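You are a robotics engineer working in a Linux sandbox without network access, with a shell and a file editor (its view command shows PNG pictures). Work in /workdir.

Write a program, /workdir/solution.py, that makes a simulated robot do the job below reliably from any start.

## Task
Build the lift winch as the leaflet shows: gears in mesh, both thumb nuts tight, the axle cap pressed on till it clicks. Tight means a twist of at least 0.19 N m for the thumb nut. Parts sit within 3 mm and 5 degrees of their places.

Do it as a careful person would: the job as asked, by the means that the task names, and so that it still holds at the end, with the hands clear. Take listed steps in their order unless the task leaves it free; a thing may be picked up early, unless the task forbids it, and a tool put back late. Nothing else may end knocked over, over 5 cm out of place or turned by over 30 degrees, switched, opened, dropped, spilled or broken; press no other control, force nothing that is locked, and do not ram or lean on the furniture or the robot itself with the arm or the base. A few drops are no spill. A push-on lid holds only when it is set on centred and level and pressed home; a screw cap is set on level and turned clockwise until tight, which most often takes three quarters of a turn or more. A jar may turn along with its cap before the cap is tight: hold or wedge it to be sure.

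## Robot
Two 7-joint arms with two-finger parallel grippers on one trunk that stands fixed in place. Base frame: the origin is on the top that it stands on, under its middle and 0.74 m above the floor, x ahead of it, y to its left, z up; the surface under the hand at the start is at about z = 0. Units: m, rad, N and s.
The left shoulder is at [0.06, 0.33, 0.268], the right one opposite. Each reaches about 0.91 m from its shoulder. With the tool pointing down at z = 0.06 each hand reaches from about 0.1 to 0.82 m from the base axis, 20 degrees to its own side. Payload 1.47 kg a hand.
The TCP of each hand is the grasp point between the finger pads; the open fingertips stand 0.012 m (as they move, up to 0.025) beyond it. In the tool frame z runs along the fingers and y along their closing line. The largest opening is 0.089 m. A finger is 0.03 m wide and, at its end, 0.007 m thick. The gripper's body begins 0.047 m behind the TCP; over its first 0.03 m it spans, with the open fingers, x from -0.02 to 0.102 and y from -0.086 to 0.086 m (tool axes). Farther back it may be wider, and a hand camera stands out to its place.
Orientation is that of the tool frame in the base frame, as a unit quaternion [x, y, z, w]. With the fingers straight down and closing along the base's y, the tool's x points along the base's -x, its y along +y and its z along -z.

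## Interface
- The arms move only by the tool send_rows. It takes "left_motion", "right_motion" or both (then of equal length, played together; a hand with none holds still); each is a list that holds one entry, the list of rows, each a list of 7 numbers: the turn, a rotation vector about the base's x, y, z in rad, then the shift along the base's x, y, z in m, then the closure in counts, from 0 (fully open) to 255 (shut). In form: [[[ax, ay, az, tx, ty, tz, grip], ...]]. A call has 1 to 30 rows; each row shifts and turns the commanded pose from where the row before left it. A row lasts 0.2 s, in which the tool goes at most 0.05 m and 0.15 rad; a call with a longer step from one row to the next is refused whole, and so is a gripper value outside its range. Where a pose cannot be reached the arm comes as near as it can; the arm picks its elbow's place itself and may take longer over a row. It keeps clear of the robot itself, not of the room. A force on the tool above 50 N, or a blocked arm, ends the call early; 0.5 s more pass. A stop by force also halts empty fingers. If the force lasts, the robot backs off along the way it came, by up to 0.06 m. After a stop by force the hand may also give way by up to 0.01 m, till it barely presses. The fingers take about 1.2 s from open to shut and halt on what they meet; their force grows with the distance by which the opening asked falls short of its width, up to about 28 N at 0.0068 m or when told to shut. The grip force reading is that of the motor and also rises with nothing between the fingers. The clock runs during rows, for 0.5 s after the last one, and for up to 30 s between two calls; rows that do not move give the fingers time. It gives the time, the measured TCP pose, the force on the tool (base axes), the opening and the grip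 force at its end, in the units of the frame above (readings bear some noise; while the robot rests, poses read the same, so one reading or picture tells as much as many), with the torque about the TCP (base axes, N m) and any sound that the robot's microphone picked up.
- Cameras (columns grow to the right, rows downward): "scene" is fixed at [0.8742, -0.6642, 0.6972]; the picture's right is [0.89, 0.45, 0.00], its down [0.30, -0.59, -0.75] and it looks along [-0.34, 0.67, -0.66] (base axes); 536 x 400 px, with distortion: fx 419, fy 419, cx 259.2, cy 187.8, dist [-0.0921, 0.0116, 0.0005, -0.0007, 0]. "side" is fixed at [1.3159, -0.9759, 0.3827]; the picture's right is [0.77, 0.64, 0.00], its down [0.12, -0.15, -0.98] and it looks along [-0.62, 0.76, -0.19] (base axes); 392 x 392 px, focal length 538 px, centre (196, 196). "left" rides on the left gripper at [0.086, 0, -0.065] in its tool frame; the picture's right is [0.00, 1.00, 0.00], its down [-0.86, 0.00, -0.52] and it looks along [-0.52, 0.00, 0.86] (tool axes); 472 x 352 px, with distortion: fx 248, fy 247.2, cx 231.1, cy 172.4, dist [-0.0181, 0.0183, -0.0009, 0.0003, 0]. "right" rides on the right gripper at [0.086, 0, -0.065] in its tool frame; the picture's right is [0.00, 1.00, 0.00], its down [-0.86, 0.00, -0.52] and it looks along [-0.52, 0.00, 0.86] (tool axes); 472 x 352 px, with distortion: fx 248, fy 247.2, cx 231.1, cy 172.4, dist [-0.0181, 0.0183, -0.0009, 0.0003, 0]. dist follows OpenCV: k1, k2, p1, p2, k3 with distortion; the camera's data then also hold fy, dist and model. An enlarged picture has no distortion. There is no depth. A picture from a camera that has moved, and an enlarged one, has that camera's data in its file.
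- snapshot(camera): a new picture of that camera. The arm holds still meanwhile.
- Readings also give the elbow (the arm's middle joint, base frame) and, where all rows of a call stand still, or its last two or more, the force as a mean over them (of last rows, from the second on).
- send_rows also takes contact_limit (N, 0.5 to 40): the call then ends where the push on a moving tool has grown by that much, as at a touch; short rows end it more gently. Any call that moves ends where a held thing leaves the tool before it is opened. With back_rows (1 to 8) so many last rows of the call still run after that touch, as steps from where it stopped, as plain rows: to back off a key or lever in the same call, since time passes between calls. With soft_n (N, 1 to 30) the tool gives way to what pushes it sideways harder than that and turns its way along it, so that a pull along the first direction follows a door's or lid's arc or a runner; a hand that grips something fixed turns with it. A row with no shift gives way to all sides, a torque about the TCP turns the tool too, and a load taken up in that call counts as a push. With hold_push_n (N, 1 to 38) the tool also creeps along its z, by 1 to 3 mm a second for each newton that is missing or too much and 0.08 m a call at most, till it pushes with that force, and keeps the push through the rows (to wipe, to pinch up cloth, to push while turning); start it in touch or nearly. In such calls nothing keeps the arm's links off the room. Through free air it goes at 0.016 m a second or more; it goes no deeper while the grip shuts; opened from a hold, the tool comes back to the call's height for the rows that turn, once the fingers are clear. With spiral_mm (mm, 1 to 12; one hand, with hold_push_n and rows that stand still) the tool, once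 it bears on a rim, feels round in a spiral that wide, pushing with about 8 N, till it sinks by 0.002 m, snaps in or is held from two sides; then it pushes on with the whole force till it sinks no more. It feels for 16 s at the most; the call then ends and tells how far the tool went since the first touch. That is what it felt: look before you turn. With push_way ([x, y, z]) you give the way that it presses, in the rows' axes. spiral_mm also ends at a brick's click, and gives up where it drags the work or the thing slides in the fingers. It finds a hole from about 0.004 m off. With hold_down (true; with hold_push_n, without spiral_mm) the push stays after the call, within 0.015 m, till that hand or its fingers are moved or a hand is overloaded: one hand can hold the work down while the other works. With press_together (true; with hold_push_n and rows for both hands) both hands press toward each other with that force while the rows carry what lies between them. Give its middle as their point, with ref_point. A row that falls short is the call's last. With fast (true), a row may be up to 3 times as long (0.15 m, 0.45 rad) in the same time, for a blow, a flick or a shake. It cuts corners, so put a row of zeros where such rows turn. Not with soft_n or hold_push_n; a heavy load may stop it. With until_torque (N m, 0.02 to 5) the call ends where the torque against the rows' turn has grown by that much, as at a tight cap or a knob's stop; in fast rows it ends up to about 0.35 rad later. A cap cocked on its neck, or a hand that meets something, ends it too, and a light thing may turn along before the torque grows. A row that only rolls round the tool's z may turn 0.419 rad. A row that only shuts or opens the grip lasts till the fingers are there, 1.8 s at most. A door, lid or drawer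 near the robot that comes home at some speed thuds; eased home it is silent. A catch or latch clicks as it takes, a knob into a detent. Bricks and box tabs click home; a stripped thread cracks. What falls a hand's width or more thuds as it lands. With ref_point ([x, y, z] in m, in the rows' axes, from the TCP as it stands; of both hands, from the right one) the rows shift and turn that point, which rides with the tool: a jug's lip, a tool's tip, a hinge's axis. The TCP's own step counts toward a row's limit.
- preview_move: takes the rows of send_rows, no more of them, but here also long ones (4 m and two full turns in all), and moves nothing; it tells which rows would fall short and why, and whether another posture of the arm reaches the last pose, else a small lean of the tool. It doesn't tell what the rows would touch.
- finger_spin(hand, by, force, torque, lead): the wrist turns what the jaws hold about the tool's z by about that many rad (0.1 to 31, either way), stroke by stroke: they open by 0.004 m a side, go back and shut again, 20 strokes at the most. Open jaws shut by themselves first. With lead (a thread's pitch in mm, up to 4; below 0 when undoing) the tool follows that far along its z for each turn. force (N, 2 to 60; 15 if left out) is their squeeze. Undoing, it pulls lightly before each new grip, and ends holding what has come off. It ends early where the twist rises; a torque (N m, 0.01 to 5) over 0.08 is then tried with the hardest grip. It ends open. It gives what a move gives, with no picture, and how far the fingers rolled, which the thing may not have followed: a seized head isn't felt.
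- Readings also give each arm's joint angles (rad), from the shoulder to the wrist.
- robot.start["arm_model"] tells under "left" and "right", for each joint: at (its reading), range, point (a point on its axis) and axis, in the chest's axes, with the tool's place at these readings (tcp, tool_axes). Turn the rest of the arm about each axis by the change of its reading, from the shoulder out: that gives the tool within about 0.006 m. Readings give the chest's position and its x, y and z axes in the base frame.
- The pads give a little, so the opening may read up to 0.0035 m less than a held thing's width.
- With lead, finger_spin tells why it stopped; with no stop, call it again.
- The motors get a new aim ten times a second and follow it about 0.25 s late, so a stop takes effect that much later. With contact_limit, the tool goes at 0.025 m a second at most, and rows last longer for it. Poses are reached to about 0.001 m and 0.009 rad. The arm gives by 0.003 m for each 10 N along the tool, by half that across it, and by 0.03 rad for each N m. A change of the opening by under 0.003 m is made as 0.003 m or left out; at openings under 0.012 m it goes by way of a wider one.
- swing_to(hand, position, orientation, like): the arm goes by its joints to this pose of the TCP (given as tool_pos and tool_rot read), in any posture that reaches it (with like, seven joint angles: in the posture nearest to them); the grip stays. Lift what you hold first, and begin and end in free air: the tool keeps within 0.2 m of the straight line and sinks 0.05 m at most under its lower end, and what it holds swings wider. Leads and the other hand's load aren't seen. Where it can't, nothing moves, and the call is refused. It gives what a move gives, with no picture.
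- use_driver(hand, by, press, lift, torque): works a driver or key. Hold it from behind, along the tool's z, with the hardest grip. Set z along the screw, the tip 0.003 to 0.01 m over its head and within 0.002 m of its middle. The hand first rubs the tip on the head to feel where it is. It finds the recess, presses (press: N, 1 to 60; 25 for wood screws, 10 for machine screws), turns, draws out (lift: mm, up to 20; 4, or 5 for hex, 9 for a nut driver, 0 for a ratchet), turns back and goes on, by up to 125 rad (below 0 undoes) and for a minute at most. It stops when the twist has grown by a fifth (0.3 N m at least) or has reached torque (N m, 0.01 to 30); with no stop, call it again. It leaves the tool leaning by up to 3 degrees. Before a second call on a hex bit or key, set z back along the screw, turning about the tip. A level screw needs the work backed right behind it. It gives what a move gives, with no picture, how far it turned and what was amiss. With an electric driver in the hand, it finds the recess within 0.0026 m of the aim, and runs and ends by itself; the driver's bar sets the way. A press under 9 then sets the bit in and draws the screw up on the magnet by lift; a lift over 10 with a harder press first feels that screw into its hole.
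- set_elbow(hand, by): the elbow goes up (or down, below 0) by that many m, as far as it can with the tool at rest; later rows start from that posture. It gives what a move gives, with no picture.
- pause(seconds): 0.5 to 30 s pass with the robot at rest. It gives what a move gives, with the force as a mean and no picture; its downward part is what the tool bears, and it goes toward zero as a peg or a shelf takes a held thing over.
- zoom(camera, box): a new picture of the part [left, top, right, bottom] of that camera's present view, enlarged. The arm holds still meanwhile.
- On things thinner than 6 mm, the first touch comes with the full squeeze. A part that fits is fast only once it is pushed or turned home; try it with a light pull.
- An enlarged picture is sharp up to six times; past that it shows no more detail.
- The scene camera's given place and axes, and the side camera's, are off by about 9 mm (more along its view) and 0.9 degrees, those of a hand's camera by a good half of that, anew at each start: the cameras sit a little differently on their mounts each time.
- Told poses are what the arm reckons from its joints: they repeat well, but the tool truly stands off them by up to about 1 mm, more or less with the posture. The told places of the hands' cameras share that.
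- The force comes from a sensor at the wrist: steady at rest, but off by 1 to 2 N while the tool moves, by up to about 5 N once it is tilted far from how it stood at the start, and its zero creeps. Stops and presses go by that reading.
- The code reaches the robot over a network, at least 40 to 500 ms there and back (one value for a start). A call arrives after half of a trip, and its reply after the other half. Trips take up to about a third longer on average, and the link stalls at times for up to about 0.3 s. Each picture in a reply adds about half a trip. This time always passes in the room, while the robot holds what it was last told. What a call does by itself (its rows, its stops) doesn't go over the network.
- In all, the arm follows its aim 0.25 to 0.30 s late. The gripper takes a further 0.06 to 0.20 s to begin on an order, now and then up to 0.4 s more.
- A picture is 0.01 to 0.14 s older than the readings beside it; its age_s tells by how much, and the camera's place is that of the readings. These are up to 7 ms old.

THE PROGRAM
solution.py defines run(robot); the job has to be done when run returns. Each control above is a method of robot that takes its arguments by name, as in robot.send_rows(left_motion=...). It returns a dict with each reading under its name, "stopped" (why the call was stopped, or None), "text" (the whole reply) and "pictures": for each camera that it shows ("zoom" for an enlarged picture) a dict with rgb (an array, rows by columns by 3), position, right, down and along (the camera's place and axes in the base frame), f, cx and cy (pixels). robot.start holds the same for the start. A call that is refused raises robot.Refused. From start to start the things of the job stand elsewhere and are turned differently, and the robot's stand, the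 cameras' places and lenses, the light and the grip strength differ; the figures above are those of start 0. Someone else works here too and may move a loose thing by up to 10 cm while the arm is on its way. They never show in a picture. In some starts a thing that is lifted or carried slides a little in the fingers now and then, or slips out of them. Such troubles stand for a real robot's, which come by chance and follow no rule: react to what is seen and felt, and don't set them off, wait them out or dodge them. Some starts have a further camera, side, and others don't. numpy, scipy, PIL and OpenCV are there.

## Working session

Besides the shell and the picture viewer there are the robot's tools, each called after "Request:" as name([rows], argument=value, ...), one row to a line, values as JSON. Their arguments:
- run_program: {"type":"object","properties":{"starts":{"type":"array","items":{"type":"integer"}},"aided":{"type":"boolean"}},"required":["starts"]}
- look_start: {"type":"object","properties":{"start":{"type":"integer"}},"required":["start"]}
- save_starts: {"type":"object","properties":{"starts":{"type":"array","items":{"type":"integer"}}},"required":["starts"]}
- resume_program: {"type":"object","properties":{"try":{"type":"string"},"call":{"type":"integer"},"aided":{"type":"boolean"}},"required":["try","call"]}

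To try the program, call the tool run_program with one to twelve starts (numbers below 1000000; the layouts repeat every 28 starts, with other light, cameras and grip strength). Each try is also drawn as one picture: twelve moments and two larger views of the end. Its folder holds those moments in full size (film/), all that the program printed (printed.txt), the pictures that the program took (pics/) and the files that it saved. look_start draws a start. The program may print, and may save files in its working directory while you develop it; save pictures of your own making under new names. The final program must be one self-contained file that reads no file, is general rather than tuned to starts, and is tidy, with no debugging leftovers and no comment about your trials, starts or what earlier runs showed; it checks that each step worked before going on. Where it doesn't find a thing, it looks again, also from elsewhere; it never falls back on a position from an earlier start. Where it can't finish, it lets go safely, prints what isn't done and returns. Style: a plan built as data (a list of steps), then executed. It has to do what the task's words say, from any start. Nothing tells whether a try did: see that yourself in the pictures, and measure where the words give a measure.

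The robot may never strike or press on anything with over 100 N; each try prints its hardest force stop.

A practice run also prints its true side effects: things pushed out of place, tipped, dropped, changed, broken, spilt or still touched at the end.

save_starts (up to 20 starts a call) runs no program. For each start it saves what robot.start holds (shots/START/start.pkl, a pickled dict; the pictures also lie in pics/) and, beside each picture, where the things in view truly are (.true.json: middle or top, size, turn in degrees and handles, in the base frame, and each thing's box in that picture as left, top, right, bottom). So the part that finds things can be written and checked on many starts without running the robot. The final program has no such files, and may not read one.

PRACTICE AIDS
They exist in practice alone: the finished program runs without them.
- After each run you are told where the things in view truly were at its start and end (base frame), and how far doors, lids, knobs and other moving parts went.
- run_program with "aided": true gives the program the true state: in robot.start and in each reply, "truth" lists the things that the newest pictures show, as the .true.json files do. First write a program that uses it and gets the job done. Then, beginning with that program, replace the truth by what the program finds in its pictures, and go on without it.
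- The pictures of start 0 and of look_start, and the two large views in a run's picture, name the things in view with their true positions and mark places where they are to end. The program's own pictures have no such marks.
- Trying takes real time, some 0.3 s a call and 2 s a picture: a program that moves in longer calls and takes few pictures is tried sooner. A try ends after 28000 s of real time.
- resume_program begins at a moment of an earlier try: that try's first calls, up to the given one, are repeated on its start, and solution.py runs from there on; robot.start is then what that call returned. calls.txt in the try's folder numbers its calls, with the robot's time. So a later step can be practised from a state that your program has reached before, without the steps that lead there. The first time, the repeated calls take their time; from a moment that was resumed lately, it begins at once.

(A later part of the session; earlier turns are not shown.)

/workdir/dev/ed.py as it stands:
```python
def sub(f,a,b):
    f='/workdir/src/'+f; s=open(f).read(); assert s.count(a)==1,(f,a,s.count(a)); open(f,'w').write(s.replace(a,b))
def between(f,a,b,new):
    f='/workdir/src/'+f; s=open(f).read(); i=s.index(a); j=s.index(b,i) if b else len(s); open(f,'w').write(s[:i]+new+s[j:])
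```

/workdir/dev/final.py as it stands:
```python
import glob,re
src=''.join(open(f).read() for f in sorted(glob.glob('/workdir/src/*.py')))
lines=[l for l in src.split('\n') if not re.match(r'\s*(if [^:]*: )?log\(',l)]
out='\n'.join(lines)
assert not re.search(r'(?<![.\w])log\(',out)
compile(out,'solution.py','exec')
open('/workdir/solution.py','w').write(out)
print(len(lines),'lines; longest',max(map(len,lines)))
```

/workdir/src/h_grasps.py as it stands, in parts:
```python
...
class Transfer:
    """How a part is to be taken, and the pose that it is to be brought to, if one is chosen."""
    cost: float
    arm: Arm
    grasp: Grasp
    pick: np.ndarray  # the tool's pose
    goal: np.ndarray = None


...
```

Request:
run_program(starts=[53,52,81,51,50,54])

```text
start 53: the program ran to its end; ended at 1376 s after 563 calls; force stops 0; side effects: none; picture: runs/044_start53/film.png
truly, at the start (base frame, m): winch base middle [0.453, -0.149, 0.061], turned 100.0 degrees; double gear middle [0.564, -0.411, 0.023], turned -126.0 degrees; drive pinion middle [0.67, -0.085, 0.049], turned -157.0 degrees; brass collar middle [0.668, -0.209, 0.018], turned 151.0 degrees; drum gear middle [0.36, -0.447, 0.015], turned -48.0 degrees; string drum middle [0.552, -0.524, 0.014], turned -80.0 degrees; white spacer middle [0.355, 0.057, 0.007], turned -28.0 degrees; black pillar middle [0.464, -0.003, 0.038], turned 167.0 degrees; black pillar middle [0.466, 0.052, 0.038], turned -176.0 degrees; top plate middle [0.602, -0.169, 0.025], turned 92.0 degrees; winch crank middle [0.674, -0.394, 0.029], turned 140.0 degrees; thumb nut middle [0.587, -0.016, 0.018], turned 133.0 degrees; thumb nut middle [0.399, 0.163, 0.012], turned 20.0 degrees; axle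 cap middle [0.666, 0.04, 0.019], turned 139.0 degrees; winch leaflet middle [0.232, -0.161, 0.133], turned 94.0 degrees; winch project board middle [0.527, -0.171, 0.011], turned 92.0 degrees
truly, at the end (base frame, m): winch base middle [0.453, -0.149, 0.061], turned 100.0 degrees; double gear middle [0.453, -0.149, 0.037], turned -174.0 degrees; drive pinion middle [0.459, -0.185, 0.063], turned -168.0 degrees; brass collar middle [0.447, -0.113, 0.032], turned -145.0 degrees; drum gear middle [0.446, -0.113, 0.047], turned 46.0 degrees; string drum middle [0.447, -0.113, 0.062], turned 137.0 degrees; white spacer middle [0.453, -0.149, 0.062], turned 47.0 degrees; black pillar middle [0.468, -0.233, 0.051], turned 55.0 degrees; black pillar middle [0.437, -0.065, 0.051], turned 19.0 degrees; top plate middle [0.453, -0.15, 0.081], turned 100.0 degrees; winch crank middle [0.471, -0.183, 0.104], turned 12.0 degrees; thumb nut middle [0.468, -0.233, 0.09], turned 92.0 degrees; thumb nut middle [0.438, -0.066, 0.09], turned -71.0 degrees; axle cap middle [0.459, -0.185, 0.107], turned -166.0 degrees; orange t-shirt middle [0.18, -0.644, 0.039], its own corners (two of the hem, then the upper outer ends) [[0.185, -0.563, 0.006], [0.203, -0.639, 0.005], [0.082, -0.66, 0.005], [0.253, -0.583, 0.007]], the middle of its top edge [0.128, -0.736, 0.006], 17% lying open; wash tub middle [0.17, -0.635, 0.043], turned 90.0 degrees
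done
real 2607 MB 517

start 52: the program ran to its end; ended at 1107 s after 508 calls; force stops 0; side effects: none; picture: runs/044_start52/film.png
truly, at the start (base frame, m): winch base middle [0.469, -0.067, 0.061], turned 90.0 degrees; double gear middle [0.386, -0.148, 0.023], turned 179.0 degrees; drive pinion middle [0.388, -0.265, 0.049], turned 6.0 degrees; brass collar middle [0.677, -0.292, 0.018], turned -42.0 degrees; drum gear middle [0.381, -0.337, 0.021], turned 160.0 degrees; string drum middle [0.522, -0.408, 0.022], turned 118.0 degrees; white spacer middle [0.474, 0.211, 0.026], turned -16.0 degrees; black pillar middle [0.418, 0.08, 0.038], turned 140.0 degrees; black pillar middle [0.511, 0.146, 0.038], turned 88.0 degrees; top plate middle [0.604, -0.067, 0.025], turned 90.0 degrees; winch crank middle [0.447, -0.253, 0.029], turned 72.0 degrees; thumb nut middle [0.673, 0.112, 0.018], turned -52.0 degrees; thumb nut middle [0.342, 0.224, 0.006], turned 125.0 degrees; axle cap middle [0.504, 0.067, 0.019], turned -50.0 degrees; winch project board middle [0.529, -0.067, 0.011], turned 90.0 degrees; winch leaflet middle [0.213, -0.051, 0.133], turned 83.0 degrees
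truly, at the end (base frame, m): winch base middle [0.469, -0.067, 0.061], turned 90.0 degrees; double gear middle [0.469, -0.067, 0.037], turned 138.0 degrees; drive pinion middle [0.469, -0.104, 0.063], turned -90.0 degrees; drum gear middle [0.469, -0.03, 0.047], turned -132.0 degrees; string drum middle [0.469, -0.03, 0.062], turned -48.0 degrees; white spacer middle [0.469, -0.067, 0.062], turned 78.0 degrees; black pillar middle [0.47, -0.152, 0.051], turned 151.0 degrees; black pillar middle [0.47, 0.018, 0.051], turned -109.0 degrees; top plate middle [0.47, -0.068, 0.081], turned 90.0 degrees; winch crank middle [0.482, -0.104, 0.104], turned 0.0 degrees; thumb nut middle [0.469, -0.152, 0.09], turned -50.0 degrees; thumb nut middle [0.469, 0.018, 0.09], turned 37.0 degrees; axle cap middle [0.469, -0.103, 0.107], turned -94.0 degrees; orange t-shirt middle [0.18, -0.544, 0.039], its own corners (two of the hem, then the upper outer ends) [[0.185, -0.463, 0.006], [0.203, -0.539, 0.005], [0.082, -0.56, 0.005], [0.253, -0.483, 0.007]], the middle of its top edge [0.128, -0.636, 0.006], 17% lying open; wash tub middle [0.17, -0.535, 0.043], turned 90.0 degrees
done
real 2209 MB 583

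start 81: the program ran to its end; ended at 1233 s after 608 calls; force stops 0; side effects: none; picture: runs/044_start81/film.png
truly, at the start (base frame, m): winch base middle [0.453, -0.149, 0.061], turned 100.0 degrees; double gear middle [0.564, -0.411, 0.023], turned -126.0 degrees; drive pinion middle [0.67, -0.085, 0.049], turned -157.0 degrees; brass collar middle [0.668, -0.209, 0.018], turned 151.0 degrees; drum gear middle [0.36, -0.447, 0.015], turned -48.0 degrees; string drum middle [0.552, -0.524, 0.014], turned -80.0 degrees; white spacer middle [0.355, 0.057, 0.007], turned -28.0 degrees; black pillar middle [0.464, -0.003, 0.038], turned 167.0 degrees; black pillar middle [0.466, 0.052, 0.038], turned -176.0 degrees; top plate middle [0.602, -0.169, 0.025], turned 92.0 degrees; winch crank middle [0.674, -0.394, 0.029], turned 140.0 degrees; thumb nut middle [0.587, -0.016, 0.018], turned 133.0 degrees; thumb nut middle [0.399, 0.163, 0.012], turned 20.0 degrees; axle cap middle [0.666, 0.04, 0.019], turned 139.0 degrees; winch leaflet middle [0.232, -0.161, 0.133], turned 94.0 degrees; winch project board middle [0.527, -0.171, 0.011], turned 92.0 degrees
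truly, at the end (base frame, m): winch base middle [0.453, -0.149, 0.061], turned 100.0 degrees; double gear middle [0.452, -0.149, 0.037], turned -106.0 degrees; drive pinion middle [0.459, -0.185, 0.063], turned 99.0 degrees; brass collar middle [0.447, -0.114, 0.032], turned -149.0 degrees; drum gear middle [0.446, -0.113, 0.047], turned -143.0 degrees; string drum middle [0.447, -0.113, 0.062], turned -51.0 degrees; white spacer middle [0.452, -0.15, 0.062], turned -108.0 degrees; black pillar middle [0.467, -0.233, 0.051], turned -88.0 degrees; black pillar middle [0.438, -0.066, 0.051], turned 16.0 degrees; top plate middle [0.452, -0.15, 0.081], turned 100.0 degrees; winch crank middle [0.471, -0.183, 0.104], turned 9.0 degrees; thumb nut middle [0.467, -0.233, 0.09], turned -144.0 degrees; thumb nut middle [0.438, -0.066, 0.09], turned -101.0 degrees; axle cap middle [0.459, -0.185, 0.107], turned 146.0 degrees; orange t-shirt middle [0.18, -0.644, 0.039], its own corners (two of the hem, then the upper outer ends) [[0.185, -0.563, 0.006], [0.203, -0.639, 0.005], [0.082, -0.66, 0.005], [0.253, -0.583, 0.007]], the middle of its top edge [0.128, -0.736, 0.006], 17% lying open; wash tub middle [0.17, -0.635, 0.043], turned 90.0 degrees
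fit: brass collar (red): the brass collar slipped out of the fingers
done
real 2320 MB 532

start 51: the program ran to its end; ended at 1240 s after 583 calls; force stops 0; side effects: none; picture: runs/044_start51/film.png
truly, at the start (base frame, m): winch base middle [0.465, -0.07, 0.061], turned 90.0 degrees; double gear middle [0.434, -0.304, 0.023], turned -111.0 degrees; drive pinion middle [0.339, -0.042, 0.016], turned -88.0 degrees; brass collar middle [0.351, -0.172, 0.006], turned -149.0 degrees; drum gear middle [0.558, -0.264, 0.021], turned -48.0 degrees; string drum middle [0.561, -0.371, 0.026], turned 170.0 degrees; white spacer middle [0.459, 0.283, 0.014], turned -53.0 degrees; black pillar middle [0.481, 0.069, 0.038], turned 17.0 degrees; black pillar middle [0.383, 0.295, 0.026], turned -19.0 degrees; top plate middle [0.6, -0.07, 0.025], turned 90.0 degrees; winch crank middle [0.341, -0.331, 0.01], turned 96.0 degrees; thumb nut middle [0.688, 0.125, 0.012], turned -91.0 degrees; thumb nut middle [0.498, 0.177, 0.018], turned -136.0 degrees; axle cap middle [0.688, -0.124, 0.007], turned -13.0 degrees; winch leaflet middle [0.209, -0.014, 0.133], turned 90.0 degrees; winch project board middle [0.525, -0.07, 0.011], turned 90.0 degrees
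truly, at the end (base frame, m): winch base middle [0.465, -0.07, 0.061], turned 90.0 degrees; double gear middle [0.465, -0.07, 0.037], turned -101.0 degrees; drive pinion middle [0.465, -0.106, 0.063], turned 178.0 degrees; brass collar middle [0.466, -0.034, 0.032], turned 21.0 degrees; drum gear middle [0.465, -0.033, 0.047], turned 124.0 degrees; string drum middle [0.466, -0.034, 0.062], turned 37.0 degrees; white spacer middle [0.465, -0.07, 0.062], turned 136.0 degrees; black pillar middle [0.465, -0.155, 0.051], turned 26.0 degrees; black pillar middle [0.466, 0.015, 0.051], turned 80.0 degrees; top plate middle [0.465, -0.069, 0.081], turned 90.0 degrees; winch crank middle [0.478, -0.107, 0.104], turned -2.0 degrees; thumb nut middle [0.465, 0.015, 0.09], turned -95.0 degrees; thumb nut middle [0.465, -0.155, 0.09], turned -26.0 degrees; axle cap middle [0.465, -0.106, 0.107], turned 171.0 degrees; orange t-shirt middle [0.18, -0.544, 0.039], its own corners (two of the hem, then the upper outer ends) [[0.185, -0.463, 0.006], [0.203, -0.539, 0.005], [0.082, -0.56, 0.005], [0.253, -0.483, 0.007]], the middle of its top edge [0.128, -0.636, 0.006], 17% lying open; wash tub middle [0.17, -0.535, 0.043], turned 90.0 degrees
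done
real 2340 MB 603

start 50: the program ran to its end; ended at 1132 s after 583 calls; force stops 0; side effects: none; picture: runs/044_start50/film.png
truly, at the start (base frame, m): winch base middle [0.463, -0.022, 0.061], turned 173.0 degrees; double gear middle [0.424, -0.226, 0.023], turned 145.0 degrees; drive pinion middle [0.666, -0.177, 0.049], turned 60.0 degrees; brass collar middle [0.644, -0.274, 0.018], turned 93.0 degrees; drum gear middle [0.344, -0.33, 0.009], turned -5.0 degrees; string drum middle [0.525, -0.427, 0.014], turned 38.0 degrees; white spacer middle [0.388, 0.208, 0.026], turned -178.0 degrees; black pillar middle [0.358, 0.122, 0.026], turned -1.0 degrees; black pillar middle [0.403, 0.17, 0.038], turned 63.0 degrees; top plate middle [0.6, -0.07, 0.025], turned 90.0 degrees; winch crank middle [0.655, -0.098, 0.029], turned 48.0 degrees; thumb nut middle [0.586, 0.123, 0.018], turned 27.0 degrees; thumb nut middle [0.482, 0.35, 0.006], turned 138.0 degrees; axle cap middle [0.642, 0.108, 0.019], turned 23.0 degrees; winch leaflet middle [0.214, -0.043, 0.133], turned 85.0 degrees; winch project board middle [0.525, -0.07, 0.011], turned 90.0 degrees
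truly, at the end (base frame, m): winch base middle [0.463, -0.022, 0.061], turned 173.0 degrees; double gear middle [0.463, -0.021, 0.037], turned -131.0 degrees; drive pinion middle [0.499, -0.026, 0.063], turned 84.0 degrees; brass collar middle [0.426, -0.017, 0.032], turned 61.0 degrees; drum gear middle [0.427, -0.017, 0.047], turned -35.0 degrees; string drum middle [0.427, -0.017, 0.062], turned -33.0 degrees; white spacer middle [0.463, -0.021, 0.062], turned -101.0 degrees; black pillar middle [0.547, -0.033, 0.051], turned 2.0 degrees; black pillar middle [0.378, -0.011, 0.051], turned 120.0 degrees; top plate middle [0.463, -0.021, 0.081], turned 173.0 degrees; winch crank middle [0.501, -0.014, 0.104], turned 84.0 degrees; thumb nut middle [0.547, -0.032, 0.09], turned 145.0 degrees; thumb nut middle [0.379, -0.011, 0.09], turned -21.0 degrees; axle cap middle [0.499, -0.026, 0.107], turned -103.0 degrees; orange t-shirt middle [0.18, -0.544, 0.039], its own corners (two of the hem, then the upper outer ends) [[0.185, -0.463, 0.006], [0.203, -0.539, 0.005], [0.082, -0.56, 0.005], [0.253, -0.483, 0.007]], the middle of its top edge [0.128, -0.636, 0.006], 17% lying open; wash tub middle [0.17, -0.535, 0.043], turned 90.0 degrees
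fit: thumb nut (back stud): the thumb nut is no longer under the hand
fit: thumb nut (back stud): the thumb nut is not where it was seen
done
real 2139 MB 610

start 54: the program ran to its end; ended at 1062 s after 528 calls; force stops 0; side effects: none; picture: runs/044_start54/film.png
truly, at the start (base frame, m): winch base middle [0.459, -0.02, 0.061], turned -128.0 degrees; double gear middle [0.469, -0.251, 0.023], turned 92.0 degrees; drive pinion middle [0.336, -0.188, 0.026], turned -110.0 degrees; brass collar middle [0.674, -0.087, 0.018], turned -76.0 degrees; drum gear middle [0.606, -0.233, 0.021], turned -3.0 degrees; string drum middle [0.503, -0.396, 0.026], turned -58.0 degrees; white spacer middle [0.61, 0.158, 0.026], turned -63.0 degrees; black pillar middle [0.441, 0.134, 0.038], turned 169.0 degrees; black pillar middle [0.48, 0.19, 0.038], turned 151.0 degrees; top plate middle [0.6, -0.07, 0.025], turned 90.0 degrees; winch crank middle [0.661, -0.038, 0.029], turned 54.0 degrees; thumb nut middle [0.689, 0.084, 0.006], turned 132.0 degrees; thumb nut middle [0.562, 0.15, 0.018], turned -75.0 degrees; axle cap middle [0.584, 0.075, 0.019], turned 93.0 degrees; winch leaflet middle [0.222, -0.107, 0.133], turned 89.0 degrees; winch project board middle [0.525, -0.07, 0.011], turned 90.0 degrees
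truly, at the end (base frame, m): winch base middle [0.459, -0.019, 0.061], turned -128.0 degrees; double gear middle [0.459, -0.02, 0.037], turned -128.0 degrees; drive pinion middle [0.481, 0.01, 0.063], turned -38.0 degrees; brass collar middle [0.437, -0.048, 0.032], turned -82.0 degrees; drum gear middle [0.436, -0.048, 0.047], turned 38.0 degrees; string drum middle [0.437, -0.048, 0.062], turned 131.0 degrees; white spacer middle [0.459, -0.02, 0.062], turned 176.0 degrees; black pillar middle [0.511, 0.048, 0.051], turned -171.0 degrees; black pillar middle [0.407, -0.086, 0.051], turned -39.0 degrees; top plate middle [0.459, -0.019, 0.081], turned -128.0 degrees; winch crank middle [0.472, 0.017, 0.104], turned 142.0 degrees; thumb nut middle [0.406, -0.086, 0.09], turned 178.0 degrees; thumb nut middle [0.511, 0.048, 0.09], turned 87.0 degrees; axle cap middle [0.481, 0.009, 0.107], turned 12.0 degrees; orange t-shirt middle [0.18, -0.544, 0.039], its own corners (two of the hem, then the upper outer ends) [[0.185, -0.463, 0.006], [0.203, -0.539, 0.005], [0.082, -0.56, 0.005], [0.253, -0.483, 0.007]], the middle of its top edge [0.127, -0.636, 0.006], 17% lying open; wash tub middle [0.17, -0.535, 0.043], turned 90.0 degrees
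done
real 2101 MB 573
```

```bash
cd /workdir; for s in 53 81; do echo "-- $s"; dev/lg 044_start$s 150 | sed -n '/===== 9 /,/===== 10 /p' | grep -v "candidates\|in hand\|last look\|landed\|base \|gripped" | head -24; done; for s in 53 52 81 51 50 54; do echo "-- $s plate: $(sed -n '/===== 12 /,/===== 13 /p' runs/044_start$s/log.txt | grep -c ' touch ') touches; $(dev/lg 044_start$s | sed -n '/===== 12 /,/===== 13 /p' | grep ' base ' | head -1); crank $(sed -n '/===== 17 /,/===== 18 /p' runs/044_start$s/log.txt | grep -c ' touch ') touches; leant $(grep -c LEANT runs/044_start$s/log.txt)"; done
```

```text
-- 53
411s c228 ===== 9 fit: white spacer (blue)
430s c236 inspected white spacer left 0.6154 [360.6 69.7 7.0 90.1 49.7 -86.2] [360.4 69.5 3.8 89.1 50.3 -87.1] #34
446s c242 inspected white spacer left 0.5996 [360.2 70.1 6.7 87.0 55.0 -89.9] [360.6 69.7 7.0 90.1 49.7 -86.2] #35
446s c242 drag white spacer left 0.1145 [354.0 57.4 38.7 -109.6 142.8 0] [-17.39   4.66   0.  ]
462s c245 bearing [-0.1 -0.4 2.0 0 -0.2 -0.5] [-0.5  0.1  0.2]
465s c246 dragged [-16.65   3.58  -1.83] [0.  1.2 3.3]
485s c257 inspected white spacer left 0.7168 [337.3 47.8 6.9 -49.3 79.9 49.7] [351.5 72.4 6.7 87.0 55.0 -89.9] #36
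485s c257 plan white spacer left 7.142 0.014 [24.1 0 19.4 0 -120.0 0] [345.9 65.1 31.0 136.1 84.5 -36.5] None
507s c267 landing [598.4 119.2 41.9 66.7 -115.6 31.1] [588.4 101.3 18.6 10.4 5.8 -119.5]
538s c279 inspected white spacer left 0.6714 [587.6 102.0 12.8 0 0 -117.8] [588.3 101.6 12.0 0 0 -119.7] #39
538s c279 plan white spacer left 0.9036 0.014 [4.0 0 30.5 0 180.0 0] [590.6 99.3 43.3 -65.6 -167.6 0] [452.0 -150.7 45.8 -0.2 0 -169.9]
568s c296 touch [0 0.1 0 0 0 0] [-0.3 -0.1 24.8 -0.4 0 -0.2] 60.83 [0.  0.1 0. ]
570s c297 lowered 0 6 [0.3 -0.4 36.7 -0.4 -0.3 89.8] [-0.4  0.6  0.4]
570s c297 reached True [0.3 -0.4 36.7 -0.4 -0.3 89.8]
573s c301 gauged white spacer 0.6282 [-0.4 -0.2 35.9 0 0 92.7] #44
573s c301 ===== 10 fit: black pillar (front stud)
-- 81
390s c266 ===== 9 fit: white spacer (blue)
408s c275 inspected white spacer left 0.7249 [348.6 43.8 6.5 -49.5 79.1 46.9] [361.6 69.2 5.7 89.3 48.6 -86.4] #37
423s c281 inspected white spacer left 0.7212 [361.4 68.8 6.7 89.6 50.8 -86.5] [348.6 43.8 6.5 -49.5 79.1 46.9] #38
423s c281 drag white spacer left 0.2201 [355.0 56.1 38.3 -109.6 142.8 0] [-17.39  -4.66   0.  ]
437s c284 bearing [0.7 -0.3 0.9 0.1 -0.1 0] [-0.3  0.3  0.8]
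440s c285 dragged [-16.36  -4.34  -0.53] [1.1 2.  4.6]
457s c296 inspected white spacer left 0.7727 [337.8 42.4 6.5 -53.4 75.9 44.4] [352.7 66.4 6.7 89.6 50.8 -86.5] #39
457s c296 plan white spacer left 6.858 0.014 [24.6 0 16.0 0 -105.0 0] [344.8 56.7 31.2 145.6 90.2 -18.8] None
475s c306 landing [580.2 114.1 38.4 59.3 -102.8 37.8] [569.5 95.8 18.1 10.3 6.7 -126.4]
504s c319 inspected white spacer left 0.7915 [569.2 95.3 11.9 0 0 -100.4] [569.6 96.0 12.0 0 0 -126.7] #42
504s c319 plan white spacer left 0.8404 0.014 [4.0 0 30.5 0 180.0 0] [565.6 97.1 42.4 175.6 -39.6 0] [452.5 -148.4 47.2 0 0.1 25.2]
534s c339 touch [0 -0.1 0 0 0 0] [0.1 0.1 25.2 0 -0.1 -0.1] 61.18 [ 0.2 -0.2 -0.5]
536s c340 lowered 0 6 [-0.3 -0.1 36.2 0 -0.1 -75.1] [-0.1  0.2 -0.1]
536s c340 reached True [-0.3 -0.1 36.2 0 -0.1 -75.1]
539s c344 gauged white spacer 0.6858 [-0.1 -0.2 36.5 0 0 -76.3] #47
539s c344 ===== 10 fit: black pillar (front stud)
-- 53 plate: 1 touches; 712s c374 base 0.7095 [-2.4 1.3 -1.5 0 0 -0.1] #60; crank 1 touches; leant 0
-- 52 plate: 1 touches; 499s c320 base 0.3948 [-1.2 -2.6 -0.3 0 0 -0.2] #55; crank 1 touches; leant 0
-- 81 plate: 1 touches; 648s c415 base 0.6081 [0.9 0.2 -0.4 0 0 0.2] #63; crank 4 touches; leant 0
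-- 51 plate: 1 touches; 547s c359 base 0.676 [-0.6 -2.3 0.5 0 0 0.3] #58; crank 1 touches; leant 0
-- 50 plate: 1 touches; 483s c334 base 0.6226 [-0.5 -1.3 -0.5 0 0 0] #56; crank 1 touches; leant 0
-- 54 plate: 1 touches; 506s c345 base 0.649 [-0.2 0.2 -1.0 0 0 0.1] #58; crank 2 touches; leant 0
```

```bash
cd /workdir/dev && export OMP_NUM_THREADS=1 OPENBLAS_NUM_THREADS=1 && python - <<'EOF'
from ed import *
sub('h_grasps.py','''    grasp: Grasp
    pick: np.ndarray  # the tool's pose''','''    grasp: Grasp  # None if it is only dragged
    pick: np.ndarray  # the tool's pose''')
EOF
python final.py && python lint.py; cp ../solution.py final_045.py; ls ../runs | sed 's/.*start//' | sort -n | uniq | tr '\n' ' '; echo; diff final_039.py ../solution.py | grep '^>' | cut -c3-
```

```text
2299 lines; longest 119
unused in scan {'total'}
unused def run
unused def find
unused def tighten
unused def press
unused const _
0 1 2 3 4 5 6 7 8 9 10 11 12 13 14 15 16 17 18 19 20 21 22 23 24 25 26 27 38 40 50 51 52 53 54 81 118 
        self.clear_spots = [spot + BOARD_TOP * UP for spot in peaks(area, -clutter.ravel(), 0.045, 16)]
    def step_aside(self, way):
        """Glide by the way or against it, whichever has more room; not at all if neither has any."""
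        def room(tool):
            joints = self.chain.solve(tool, self.joints)
            if joints is None or self.chain.spare(joints) < 0.08:
                return -np.inf
            return min(self.world.room(gripper(self.opening), tool, enough=0.1),
                       self.link_room(joints, self.other.parked_balls))

        goal = max((pose(way) @ self.aim, pose(-way) @ self.aim), key=room)
        if room(goal) > 0:
            self.glide(goal, contact_limit=4)

DRAG_LENGTH = 18 * MM
    grasp: Grasp  # None if it is only dragged
def plan_drag(arm, part):
    """The best way to bear on the part with the shut fingers and draw it into the open; or None."""
    world, inside = arm.world, part.shape.core.mean(0, keepdims=True)
    sky = apply(part.frame, inside[0]) + UP
    top = pose(sky - UP * part.shape.bulk.clear_share(inside, apply(inverse(part.frame), sky), 0))

    def openness(way):
        frame = pose(way) @ part.frame
        drop = np.subtract(*(world.level(apply(each, part.shape.core)).mean() for each in (part.frame, frame)))
        gaps = [thing.shape.bulk.gap(part.shape.bulk, inverse(thing.frame) @ frame, 0.06)
                for thing in world.things([part])]
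        return np.cbrt(gaps).sum() - 100 * abs(drop)

    def stance(tool, _):
        return stance_cost(arm, tool, 0, 0, part, [pose(way) @ tool])

    way = max((apply(turn("z", bearing), (DRAG_LENGTH, 0, 0)) for bearing in range(0, 360, 15)), key=openness)
    options = [((pitch / 25) ** 2, top @ turn("z", yaw) @ DOWN @ turn("y", pitch)
                @ shift(np.sign(pitch) * PAD_HALF_WIDTH, 0, -fingertip(0)))
               for pitch in range(-45, 46, 15) for yaw in range(0, 360, 15)]
    cost, tool = cheapest(options, stance)
    return None if tool is None else Transfer(cost, arm, None, tool, pose(way) @ part.frame)


    spots = [(world.room(yard, pose(spot)) <= 0, spot) for spot in world.clear_spots]
    spots.sort(key=lambda entry: entry[0])
    options = [(cost + 0.3 * rank + 8 * crowded, pose(spot) @ turn("z", yaw) @ tool)
               for rank, (crowded, spot) in enumerate(spots) for yaw in range(0, 360, 30)]
        """Stand the part up on a clear spot, or else make room for the hand to take it."""
        if self.stand_up(arm, part) or self.world.allow_closer():
        others = [other for other in self.world.loose() if other is not part and other.frame is not None]
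        other = min(others, key=lambda other: np.linalg.norm(other.middle - part.middle), default=None)
        crowded = other and np.linalg.norm(other.middle - part.middle) < other.shape.radius + 0.08
        if not (crowded and self.stand_up(self.eyes.inspect(other), other)):
            self.drag(arm, part)

    def stand_up(self, arm, part):
        """Take the part to a clear spot and set it down as upright as may be. Returns whether a hand could."""
        transfer = self.plan(arm, lambda each: plan_handling(each, part))
        if transfer:
            self.pick(part, transfer)
            self.set_down(transfer.arm)
        return transfer is not None

    def drag(self, arm, part):
        """Draw a part that lies too close to something a little way out, under the shut fingers' tips."""
        transfer = self.plan(arm, lambda each: plan_drag(each, part))
        arm, tool, way = transfer.arm, transfer.pick, (transfer.goal - part.frame)[:3, 3]
        arm.set_fingers(0)
        arm.travel(arm.raised(tool, way_out(tool)), tool)
        if arm.glide_true(pose(-way_out(tool) * 5 * MM) @ tool, contact_limit=3):
            arm.follow([pose(way * share) @ arm.aim for share in np.linspace(0, 1, 12)],
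                       hold_push_n=4, push_way=(-UP).tolist())
            part.frame = pose(way / 2) @ part.frame
        arm.rise()
        arm.set_fingers(40 * MM)
        if len(step.pins) > 1:  # a part that spans the pins hides them from the camera
            arm.step_aside(self.world.base.frame[:3, 1] * 50 * MM)
```

Request:
run_program(starts=[108,109,87,93,101])

```text
start 108: the program ran to its end; ended at 1176 s after 504 calls; force stops 0; side effects: none; picture: runs/045_start108/film.png
truly, at the start (base frame, m): winch base middle [0.469, -0.067, 0.061], turned 90.0 degrees; double gear middle [0.386, -0.148, 0.023], turned 179.0 degrees; drive pinion middle [0.388, -0.265, 0.049], turned 6.0 degrees; brass collar middle [0.677, -0.292, 0.018], turned -42.0 degrees; drum gear middle [0.381, -0.337, 0.021], turned 160.0 degrees; string drum middle [0.522, -0.408, 0.022], turned 118.0 degrees; white spacer middle [0.474, 0.211, 0.026], turned -16.0 degrees; black pillar middle [0.418, 0.08, 0.038], turned 140.0 degrees; black pillar middle [0.511, 0.146, 0.038], turned 88.0 degrees; top plate middle [0.604, -0.067, 0.025], turned 90.0 degrees; winch crank middle [0.447, -0.253, 0.029], turned 72.0 degrees; thumb nut middle [0.673, 0.112, 0.018], turned -52.0 degrees; thumb nut middle [0.342, 0.224, 0.006], turned 125.0 degrees; axle cap middle [0.504, 0.067, 0.019], turned -50.0 degrees; winch leaflet middle [0.213, -0.051, 0.133], turned 83.0 degrees; winch project board middle [0.529, -0.067, 0.011], turned 90.0 degrees
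truly, at the end (base frame, m): winch base middle [0.469, -0.067, 0.061], turned 90.0 degrees; double gear middle [0.469, -0.067, 0.037], turned 42.0 degrees; drive pinion middle [0.469, -0.103, 0.063], turned 0.0 degrees; brass collar middle [0.469, -0.03, 0.032], turned -157.0 degrees; drum gear middle [0.469, -0.03, 0.047], turned 162.0 degrees; string drum middle [0.469, -0.03, 0.062], turned -23.0 degrees; white spacer middle [0.469, -0.067, 0.062], turned -149.0 degrees; black pillar middle [0.469, -0.152, 0.051], turned 66.0 degrees; black pillar middle [0.469, 0.018, 0.051], turned -68.0 degrees; top plate middle [0.47, -0.067, 0.081], turned 90.0 degrees; winch crank middle [0.481, -0.103, 0.104], turned 0.0 degrees; thumb nut middle [0.469, -0.152, 0.09], turned -176.0 degrees; thumb nut middle [0.469, 0.018, 0.09], turned -68.0 degrees; axle cap middle [0.469, -0.103, 0.107], turned -107.0 degrees; orange t-shirt middle [0.18, -0.544, 0.039], its own corners (two of the hem, then the upper outer ends) [[0.185, -0.463, 0.006], [0.203, -0.539, 0.005], [0.082, -0.56, 0.005], [0.253, -0.483, 0.007]], the middle of its top edge [0.127, -0.636, 0.006], 17% lying open; wash tub middle [0.17, -0.535, 0.043], turned 90.0 degrees
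truly, parts that move: brown mailer left inner wall turns from 90 (shut) to 0 (open) degrees: 0 at the start, 0 to 0 on the way, 0 at the end
The winch is built.

start 109: the program ran to its end; ended at 1216 s after 619 calls; force stops 0; side effects: none; picture: runs/045_start109/film.png
truly, at the start (base frame, m): winch base middle [0.453, -0.149, 0.061], turned 100.0 degrees; double gear middle [0.564, -0.411, 0.023], turned -126.0 degrees; drive pinion middle [0.67, -0.085, 0.049], turned -157.0 degrees; brass collar middle [0.668, -0.209, 0.018], turned 151.0 degrees; drum gear middle [0.36, -0.447, 0.015], turned -48.0 degrees; string drum middle [0.552, -0.524, 0.014], turned -80.0 degrees; white spacer middle [0.355, 0.057, 0.007], turned -28.0 degrees; black pillar middle [0.464, -0.003, 0.038], turned 167.0 degrees; black pillar middle [0.466, 0.052, 0.038], turned -176.0 degrees; top plate middle [0.602, -0.169, 0.025], turned 92.0 degrees; winch crank middle [0.674, -0.394, 0.029], turned 140.0 degrees; thumb nut middle [0.587, -0.016, 0.018], turned 133.0 degrees; thumb nut middle [0.399, 0.163, 0.012], turned 20.0 degrees; axle cap middle [0.666, 0.04, 0.019], turned 139.0 degrees; winch leaflet middle [0.232, -0.161, 0.133], turned 94.0 degrees; winch project board middle [0.527, -0.171, 0.011], turned 92.0 degrees
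truly, at the end (base frame, m): winch base middle [0.452, -0.15, 0.061], turned 100.0 degrees; double gear middle [0.452, -0.15, 0.037], turned -107.0 degrees; drive pinion middle [0.458, -0.186, 0.063], turned -82.0 degrees; brass collar middle [0.447, -0.114, 0.032], turned -124.0 degrees; drum gear middle [0.446, -0.114, 0.047], turned 51.0 degrees; string drum middle [0.446, -0.113, 0.062], turned 141.0 degrees; white spacer middle [0.452, -0.15, 0.062], turned -62.0 degrees; black pillar middle [0.466, -0.234, 0.051], turned 145.0 degrees; black pillar middle [0.438, -0.066, 0.051], turned 94.0 degrees; top plate middle [0.453, -0.149, 0.081], turned 100.0 degrees; winch crank middle [0.471, -0.184, 0.104], turned 8.0 degrees; thumb nut middle [0.466, -0.234, 0.09], turned 35.0 degrees; thumb nut middle [0.438, -0.066, 0.09], turned 79.0 degrees; axle cap middle [0.458, -0.186, 0.107], turned 160.0 degrees; orange t-shirt middle [0.18, -0.644, 0.039], its own corners (two of the hem, then the upper outer ends) [[0.185, -0.563, 0.006], [0.203, -0.639, 0.005], [0.082, -0.66, 0.005], [0.253, -0.583, 0.007]], the middle of its top edge [0.128, -0.736, 0.006], 17% lying open; wash tub middle [0.17, -0.635, 0.043], turned 90.0 degrees
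fit: black pillar (back stud): the black pillar slipped out of the fingers
The winch is built.

start 87: the program ran to its end; ended at 1204 s after 565 calls; force stops 0; side effects: none; picture: runs/045_start87/film.png
truly, at the start (base frame, m): winch base middle [0.465, -0.07, 0.061], turned 90.0 degrees; double gear middle [0.581, -0.332, 0.023], turned 76.0 degrees; drive pinion middle [0.668, -0.043, 0.049], turned -56.0 degrees; brass collar middle [0.598, -0.209, 0.018], turned 80.0 degrees; drum gear middle [0.35, -0.339, 0.015], turned -39.0 degrees; string drum middle [0.56, -0.425, 0.014], turned -29.0 degrees; white spacer middle [0.609, 0.191, 0.026], turned 136.0 degrees; black pillar middle [0.359, 0.058, 0.026], turned -157.0 degrees; black pillar middle [0.362, 0.227, 0.026], turned 58.0 degrees; top plate middle [0.6, -0.07, 0.025], turned 90.0 degrees; winch crank middle [0.658, -0.366, 0.029], turned -172.0 degrees; thumb nut middle [0.568, 0.137, 0.018], turned -18.0 degrees; thumb nut middle [0.351, 0.17, 0.006], turned 69.0 degrees; axle cap middle [0.614, 0.07, 0.019], turned -79.0 degrees; winch leaflet middle [0.219, -0.056, 0.133], turned 90.0 degrees; winch project board middle [0.525, -0.07, 0.011], turned 90.0 degrees
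truly, at the end (base frame, m): winch base middle [0.465, -0.07, 0.061], turned 90.0 degrees; double gear middle [0.465, -0.07, 0.037], turned 123.0 degrees; drive pinion middle [0.465, -0.107, 0.063], turned -90.0 degrees; brass collar middle [0.465, -0.033, 0.032], turned 158.0 degrees; drum gear middle [0.465, -0.034, 0.047], turned -140.0 degrees; string drum middle [0.465, -0.034, 0.062], turned 133.0 degrees; white spacer middle [0.465, -0.07, 0.062], turned -141.0 degrees; black pillar middle [0.465, -0.156, 0.051], turned -96.0 degrees; black pillar middle [0.465, 0.015, 0.051], turned 62.0 degrees; top plate middle [0.466, -0.069, 0.081], turned 90.0 degrees; winch crank middle [0.477, -0.107, 0.104], turned 0.0 degrees; thumb nut middle [0.465, -0.155, 0.09], turned 101.0 degrees; thumb nut middle [0.465, 0.015, 0.09], turned -81.0 degrees; axle cap middle [0.465, -0.106, 0.107], turned -33.0 degrees; orange t-shirt middle [0.18, -0.544, 0.039], its own corners (two of the hem, then the upper outer ends) [[0.185, -0.463, 0.006], [0.203, -0.539, 0.005], [0.082, -0.56, 0.005], [0.253, -0.483, 0.007]], the middle of its top edge [0.128, -0.636, 0.006], 17% lying open; wash tub middle [0.17, -0.535, 0.043], turned 90.0 degrees
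fit: brass collar (red): the brass collar is no longer under the hand
fit: brass collar (red): the brass collar is not where it was seen
The winch is built.

start 93: the program ran to its end; ended at 1208 s after 563 calls; force stops 0; side effects: none; picture: runs/045_start93/film.png
truly, at the start (base frame, m): winch base middle [0.44, -0.11, 0.061], turned -123.0 degrees; double gear middle [0.45, -0.277, 0.023], turned 147.0 degrees; drive pinion middle [0.472, -0.358, 0.049], turned -129.0 degrees; brass collar middle [0.682, -0.155, 0.007], turned 89.0 degrees; drum gear middle [0.354, -0.331, 0.015], turned -58.0 degrees; string drum middle [0.549, -0.423, 0.014], turned -123.0 degrees; white spacer middle [0.443, 0.282, 0.014], turned -41.0 degrees; black pillar middle [0.476, 0.074, 0.038], turned 60.0 degrees; black pillar middle [0.378, 0.202, 0.038], turned 4.0 degrees; top plate middle [0.6, -0.07, 0.025], turned 90.0 degrees; winch crank middle [0.655, -0.274, 0.029], turned -120.0 degrees; thumb nut middle [0.688, -0.055, 0.006], turned -148.0 degrees; thumb nut middle [0.367, 0.159, 0.011], turned -156.0 degrees; axle cap middle [0.612, 0.07, 0.019], turned 78.0 degrees; winch leaflet middle [0.198, -0.047, 0.133], turned 80.0 degrees; winch project board middle [0.525, -0.07, 0.011], turned 90.0 degrees
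truly, at the end (base frame, m): winch base middle [0.44, -0.11, 0.061], turned -123.0 degrees; double gear middle [0.44, -0.11, 0.037], turned 83.0 degrees; drive pinion middle [0.46, -0.079, 0.063], turned 59.0 degrees; brass collar middle [0.421, -0.141, 0.032], turned -10.0 degrees; drum gear middle [0.421, -0.141, 0.047], turned 18.0 degrees; string drum middle [0.421, -0.141, 0.062], turned -158.0 degrees; white spacer middle [0.44, -0.111, 0.062], turned 107.0 degrees; black pillar middle [0.486, -0.038, 0.051], turned 170.0 degrees; black pillar middle [0.395, -0.182, 0.051], turned 90.0 degrees; top plate middle [0.44, -0.11, 0.081], turned -123.0 degrees; winch crank middle [0.45, -0.073, 0.104], turned 149.0 degrees; thumb nut middle [0.486, -0.039, 0.09], turned 17.0 degrees; thumb nut middle [0.394, -0.182, 0.09], turned 40.0 degrees; axle cap middle [0.46, -0.079, 0.107], turned 155.0 degrees; orange t-shirt middle [0.18, -0.544, 0.039], its own corners (two of the hem, then the upper outer ends) [[0.185, -0.463, 0.006], [0.203, -0.539, 0.005], [0.082, -0.56, 0.005], [0.253, -0.483, 0.007]], the middle of its top edge [0.127, -0.636, 0.006], 17% lying open; wash tub middle [0.17, -0.535, 0.043], turned 90.0 degrees
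The winch is built.

start 101: the program ran to its end; ended at 1092 s after 513 calls; force stops 0; side effects: none; picture: runs/045_start101/film.png
truly, at the start (base frame, m): winch base middle [0.465, -0.07, 0.061], turned 90.0 degrees; double gear middle [0.681, -0.299, 0.021], turned 160.0 degrees; drive pinion middle [0.389, -0.014, 0.049], turned 93.0 degrees; brass collar middle [0.384, -0.219, 0.018], turned -57.0 degrees; drum gear middle [0.381, -0.341, 0.021], turned 177.0 degrees; string drum middle [0.547, -0.32, 0.026], turned 23.0 degrees; white spacer middle [0.415, 0.269, 0.014], turned 144.0 degrees; black pillar middle [0.411, 0.116, 0.038], turned -77.0 degrees; black pillar middle [0.442, 0.224, 0.038], turned 153.0 degrees; top plate middle [0.6, -0.07, 0.025], turned 90.0 degrees; winch crank middle [0.502, -0.247, 0.029], turned 23.0 degrees; thumb nut middle [0.49, 0.065, 0.018], turned -13.0 degrees; thumb nut middle [0.541, 0.307, 0.006], turned 129.0 degrees; axle cap middle [0.637, 0.101, 0.019], turned -94.0 degrees; winch project board middle [0.525, -0.07, 0.011], turned 90.0 degrees; winch leaflet middle [0.22, -0.056, 0.133], turned 87.0 degrees
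truly, at the end (base frame, m): winch base middle [0.465, -0.07, 0.061], turned 90.0 degrees; double gear middle [0.464, -0.07, 0.037], turned 79.0 degrees; drive pinion middle [0.465, -0.107, 0.063], turned -91.0 degrees; brass collar middle [0.465, -0.033, 0.032], turned 23.0 degrees; drum gear middle [0.465, -0.034, 0.047], turned 153.0 degrees; string drum middle [0.465, -0.034, 0.062], turned -112.0 degrees; white spacer middle [0.464, -0.07, 0.062], turned -50.0 degrees; black pillar middle [0.464, -0.155, 0.051], turned -145.0 degrees; black pillar middle [0.464, 0.015, 0.051], turned 139.0 degrees; top plate middle [0.465, -0.07, 0.081], turned 90.0 degrees; winch crank middle [0.477, -0.107, 0.104], turned -1.0 degrees; thumb nut middle [0.465, -0.155, 0.09], turned -67.0 degrees; thumb nut middle [0.465, 0.015, 0.09], turned 136.0 degrees; axle cap middle [0.465, -0.107, 0.107], turned -64.0 degrees; orange t-shirt middle [0.18, -0.544, 0.039], its own corners (two of the hem, then the upper outer ends) [[0.185, -0.463, 0.006], [0.203, -0.539, 0.005], [0.082, -0.56, 0.005], [0.253, -0.483, 0.007]], the middle of its top edge [0.127, -0.636, 0.006], 17% lying open; wash tub middle [0.17, -0.535, 0.043], turned 90.0 degrees
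The winch is built.
```

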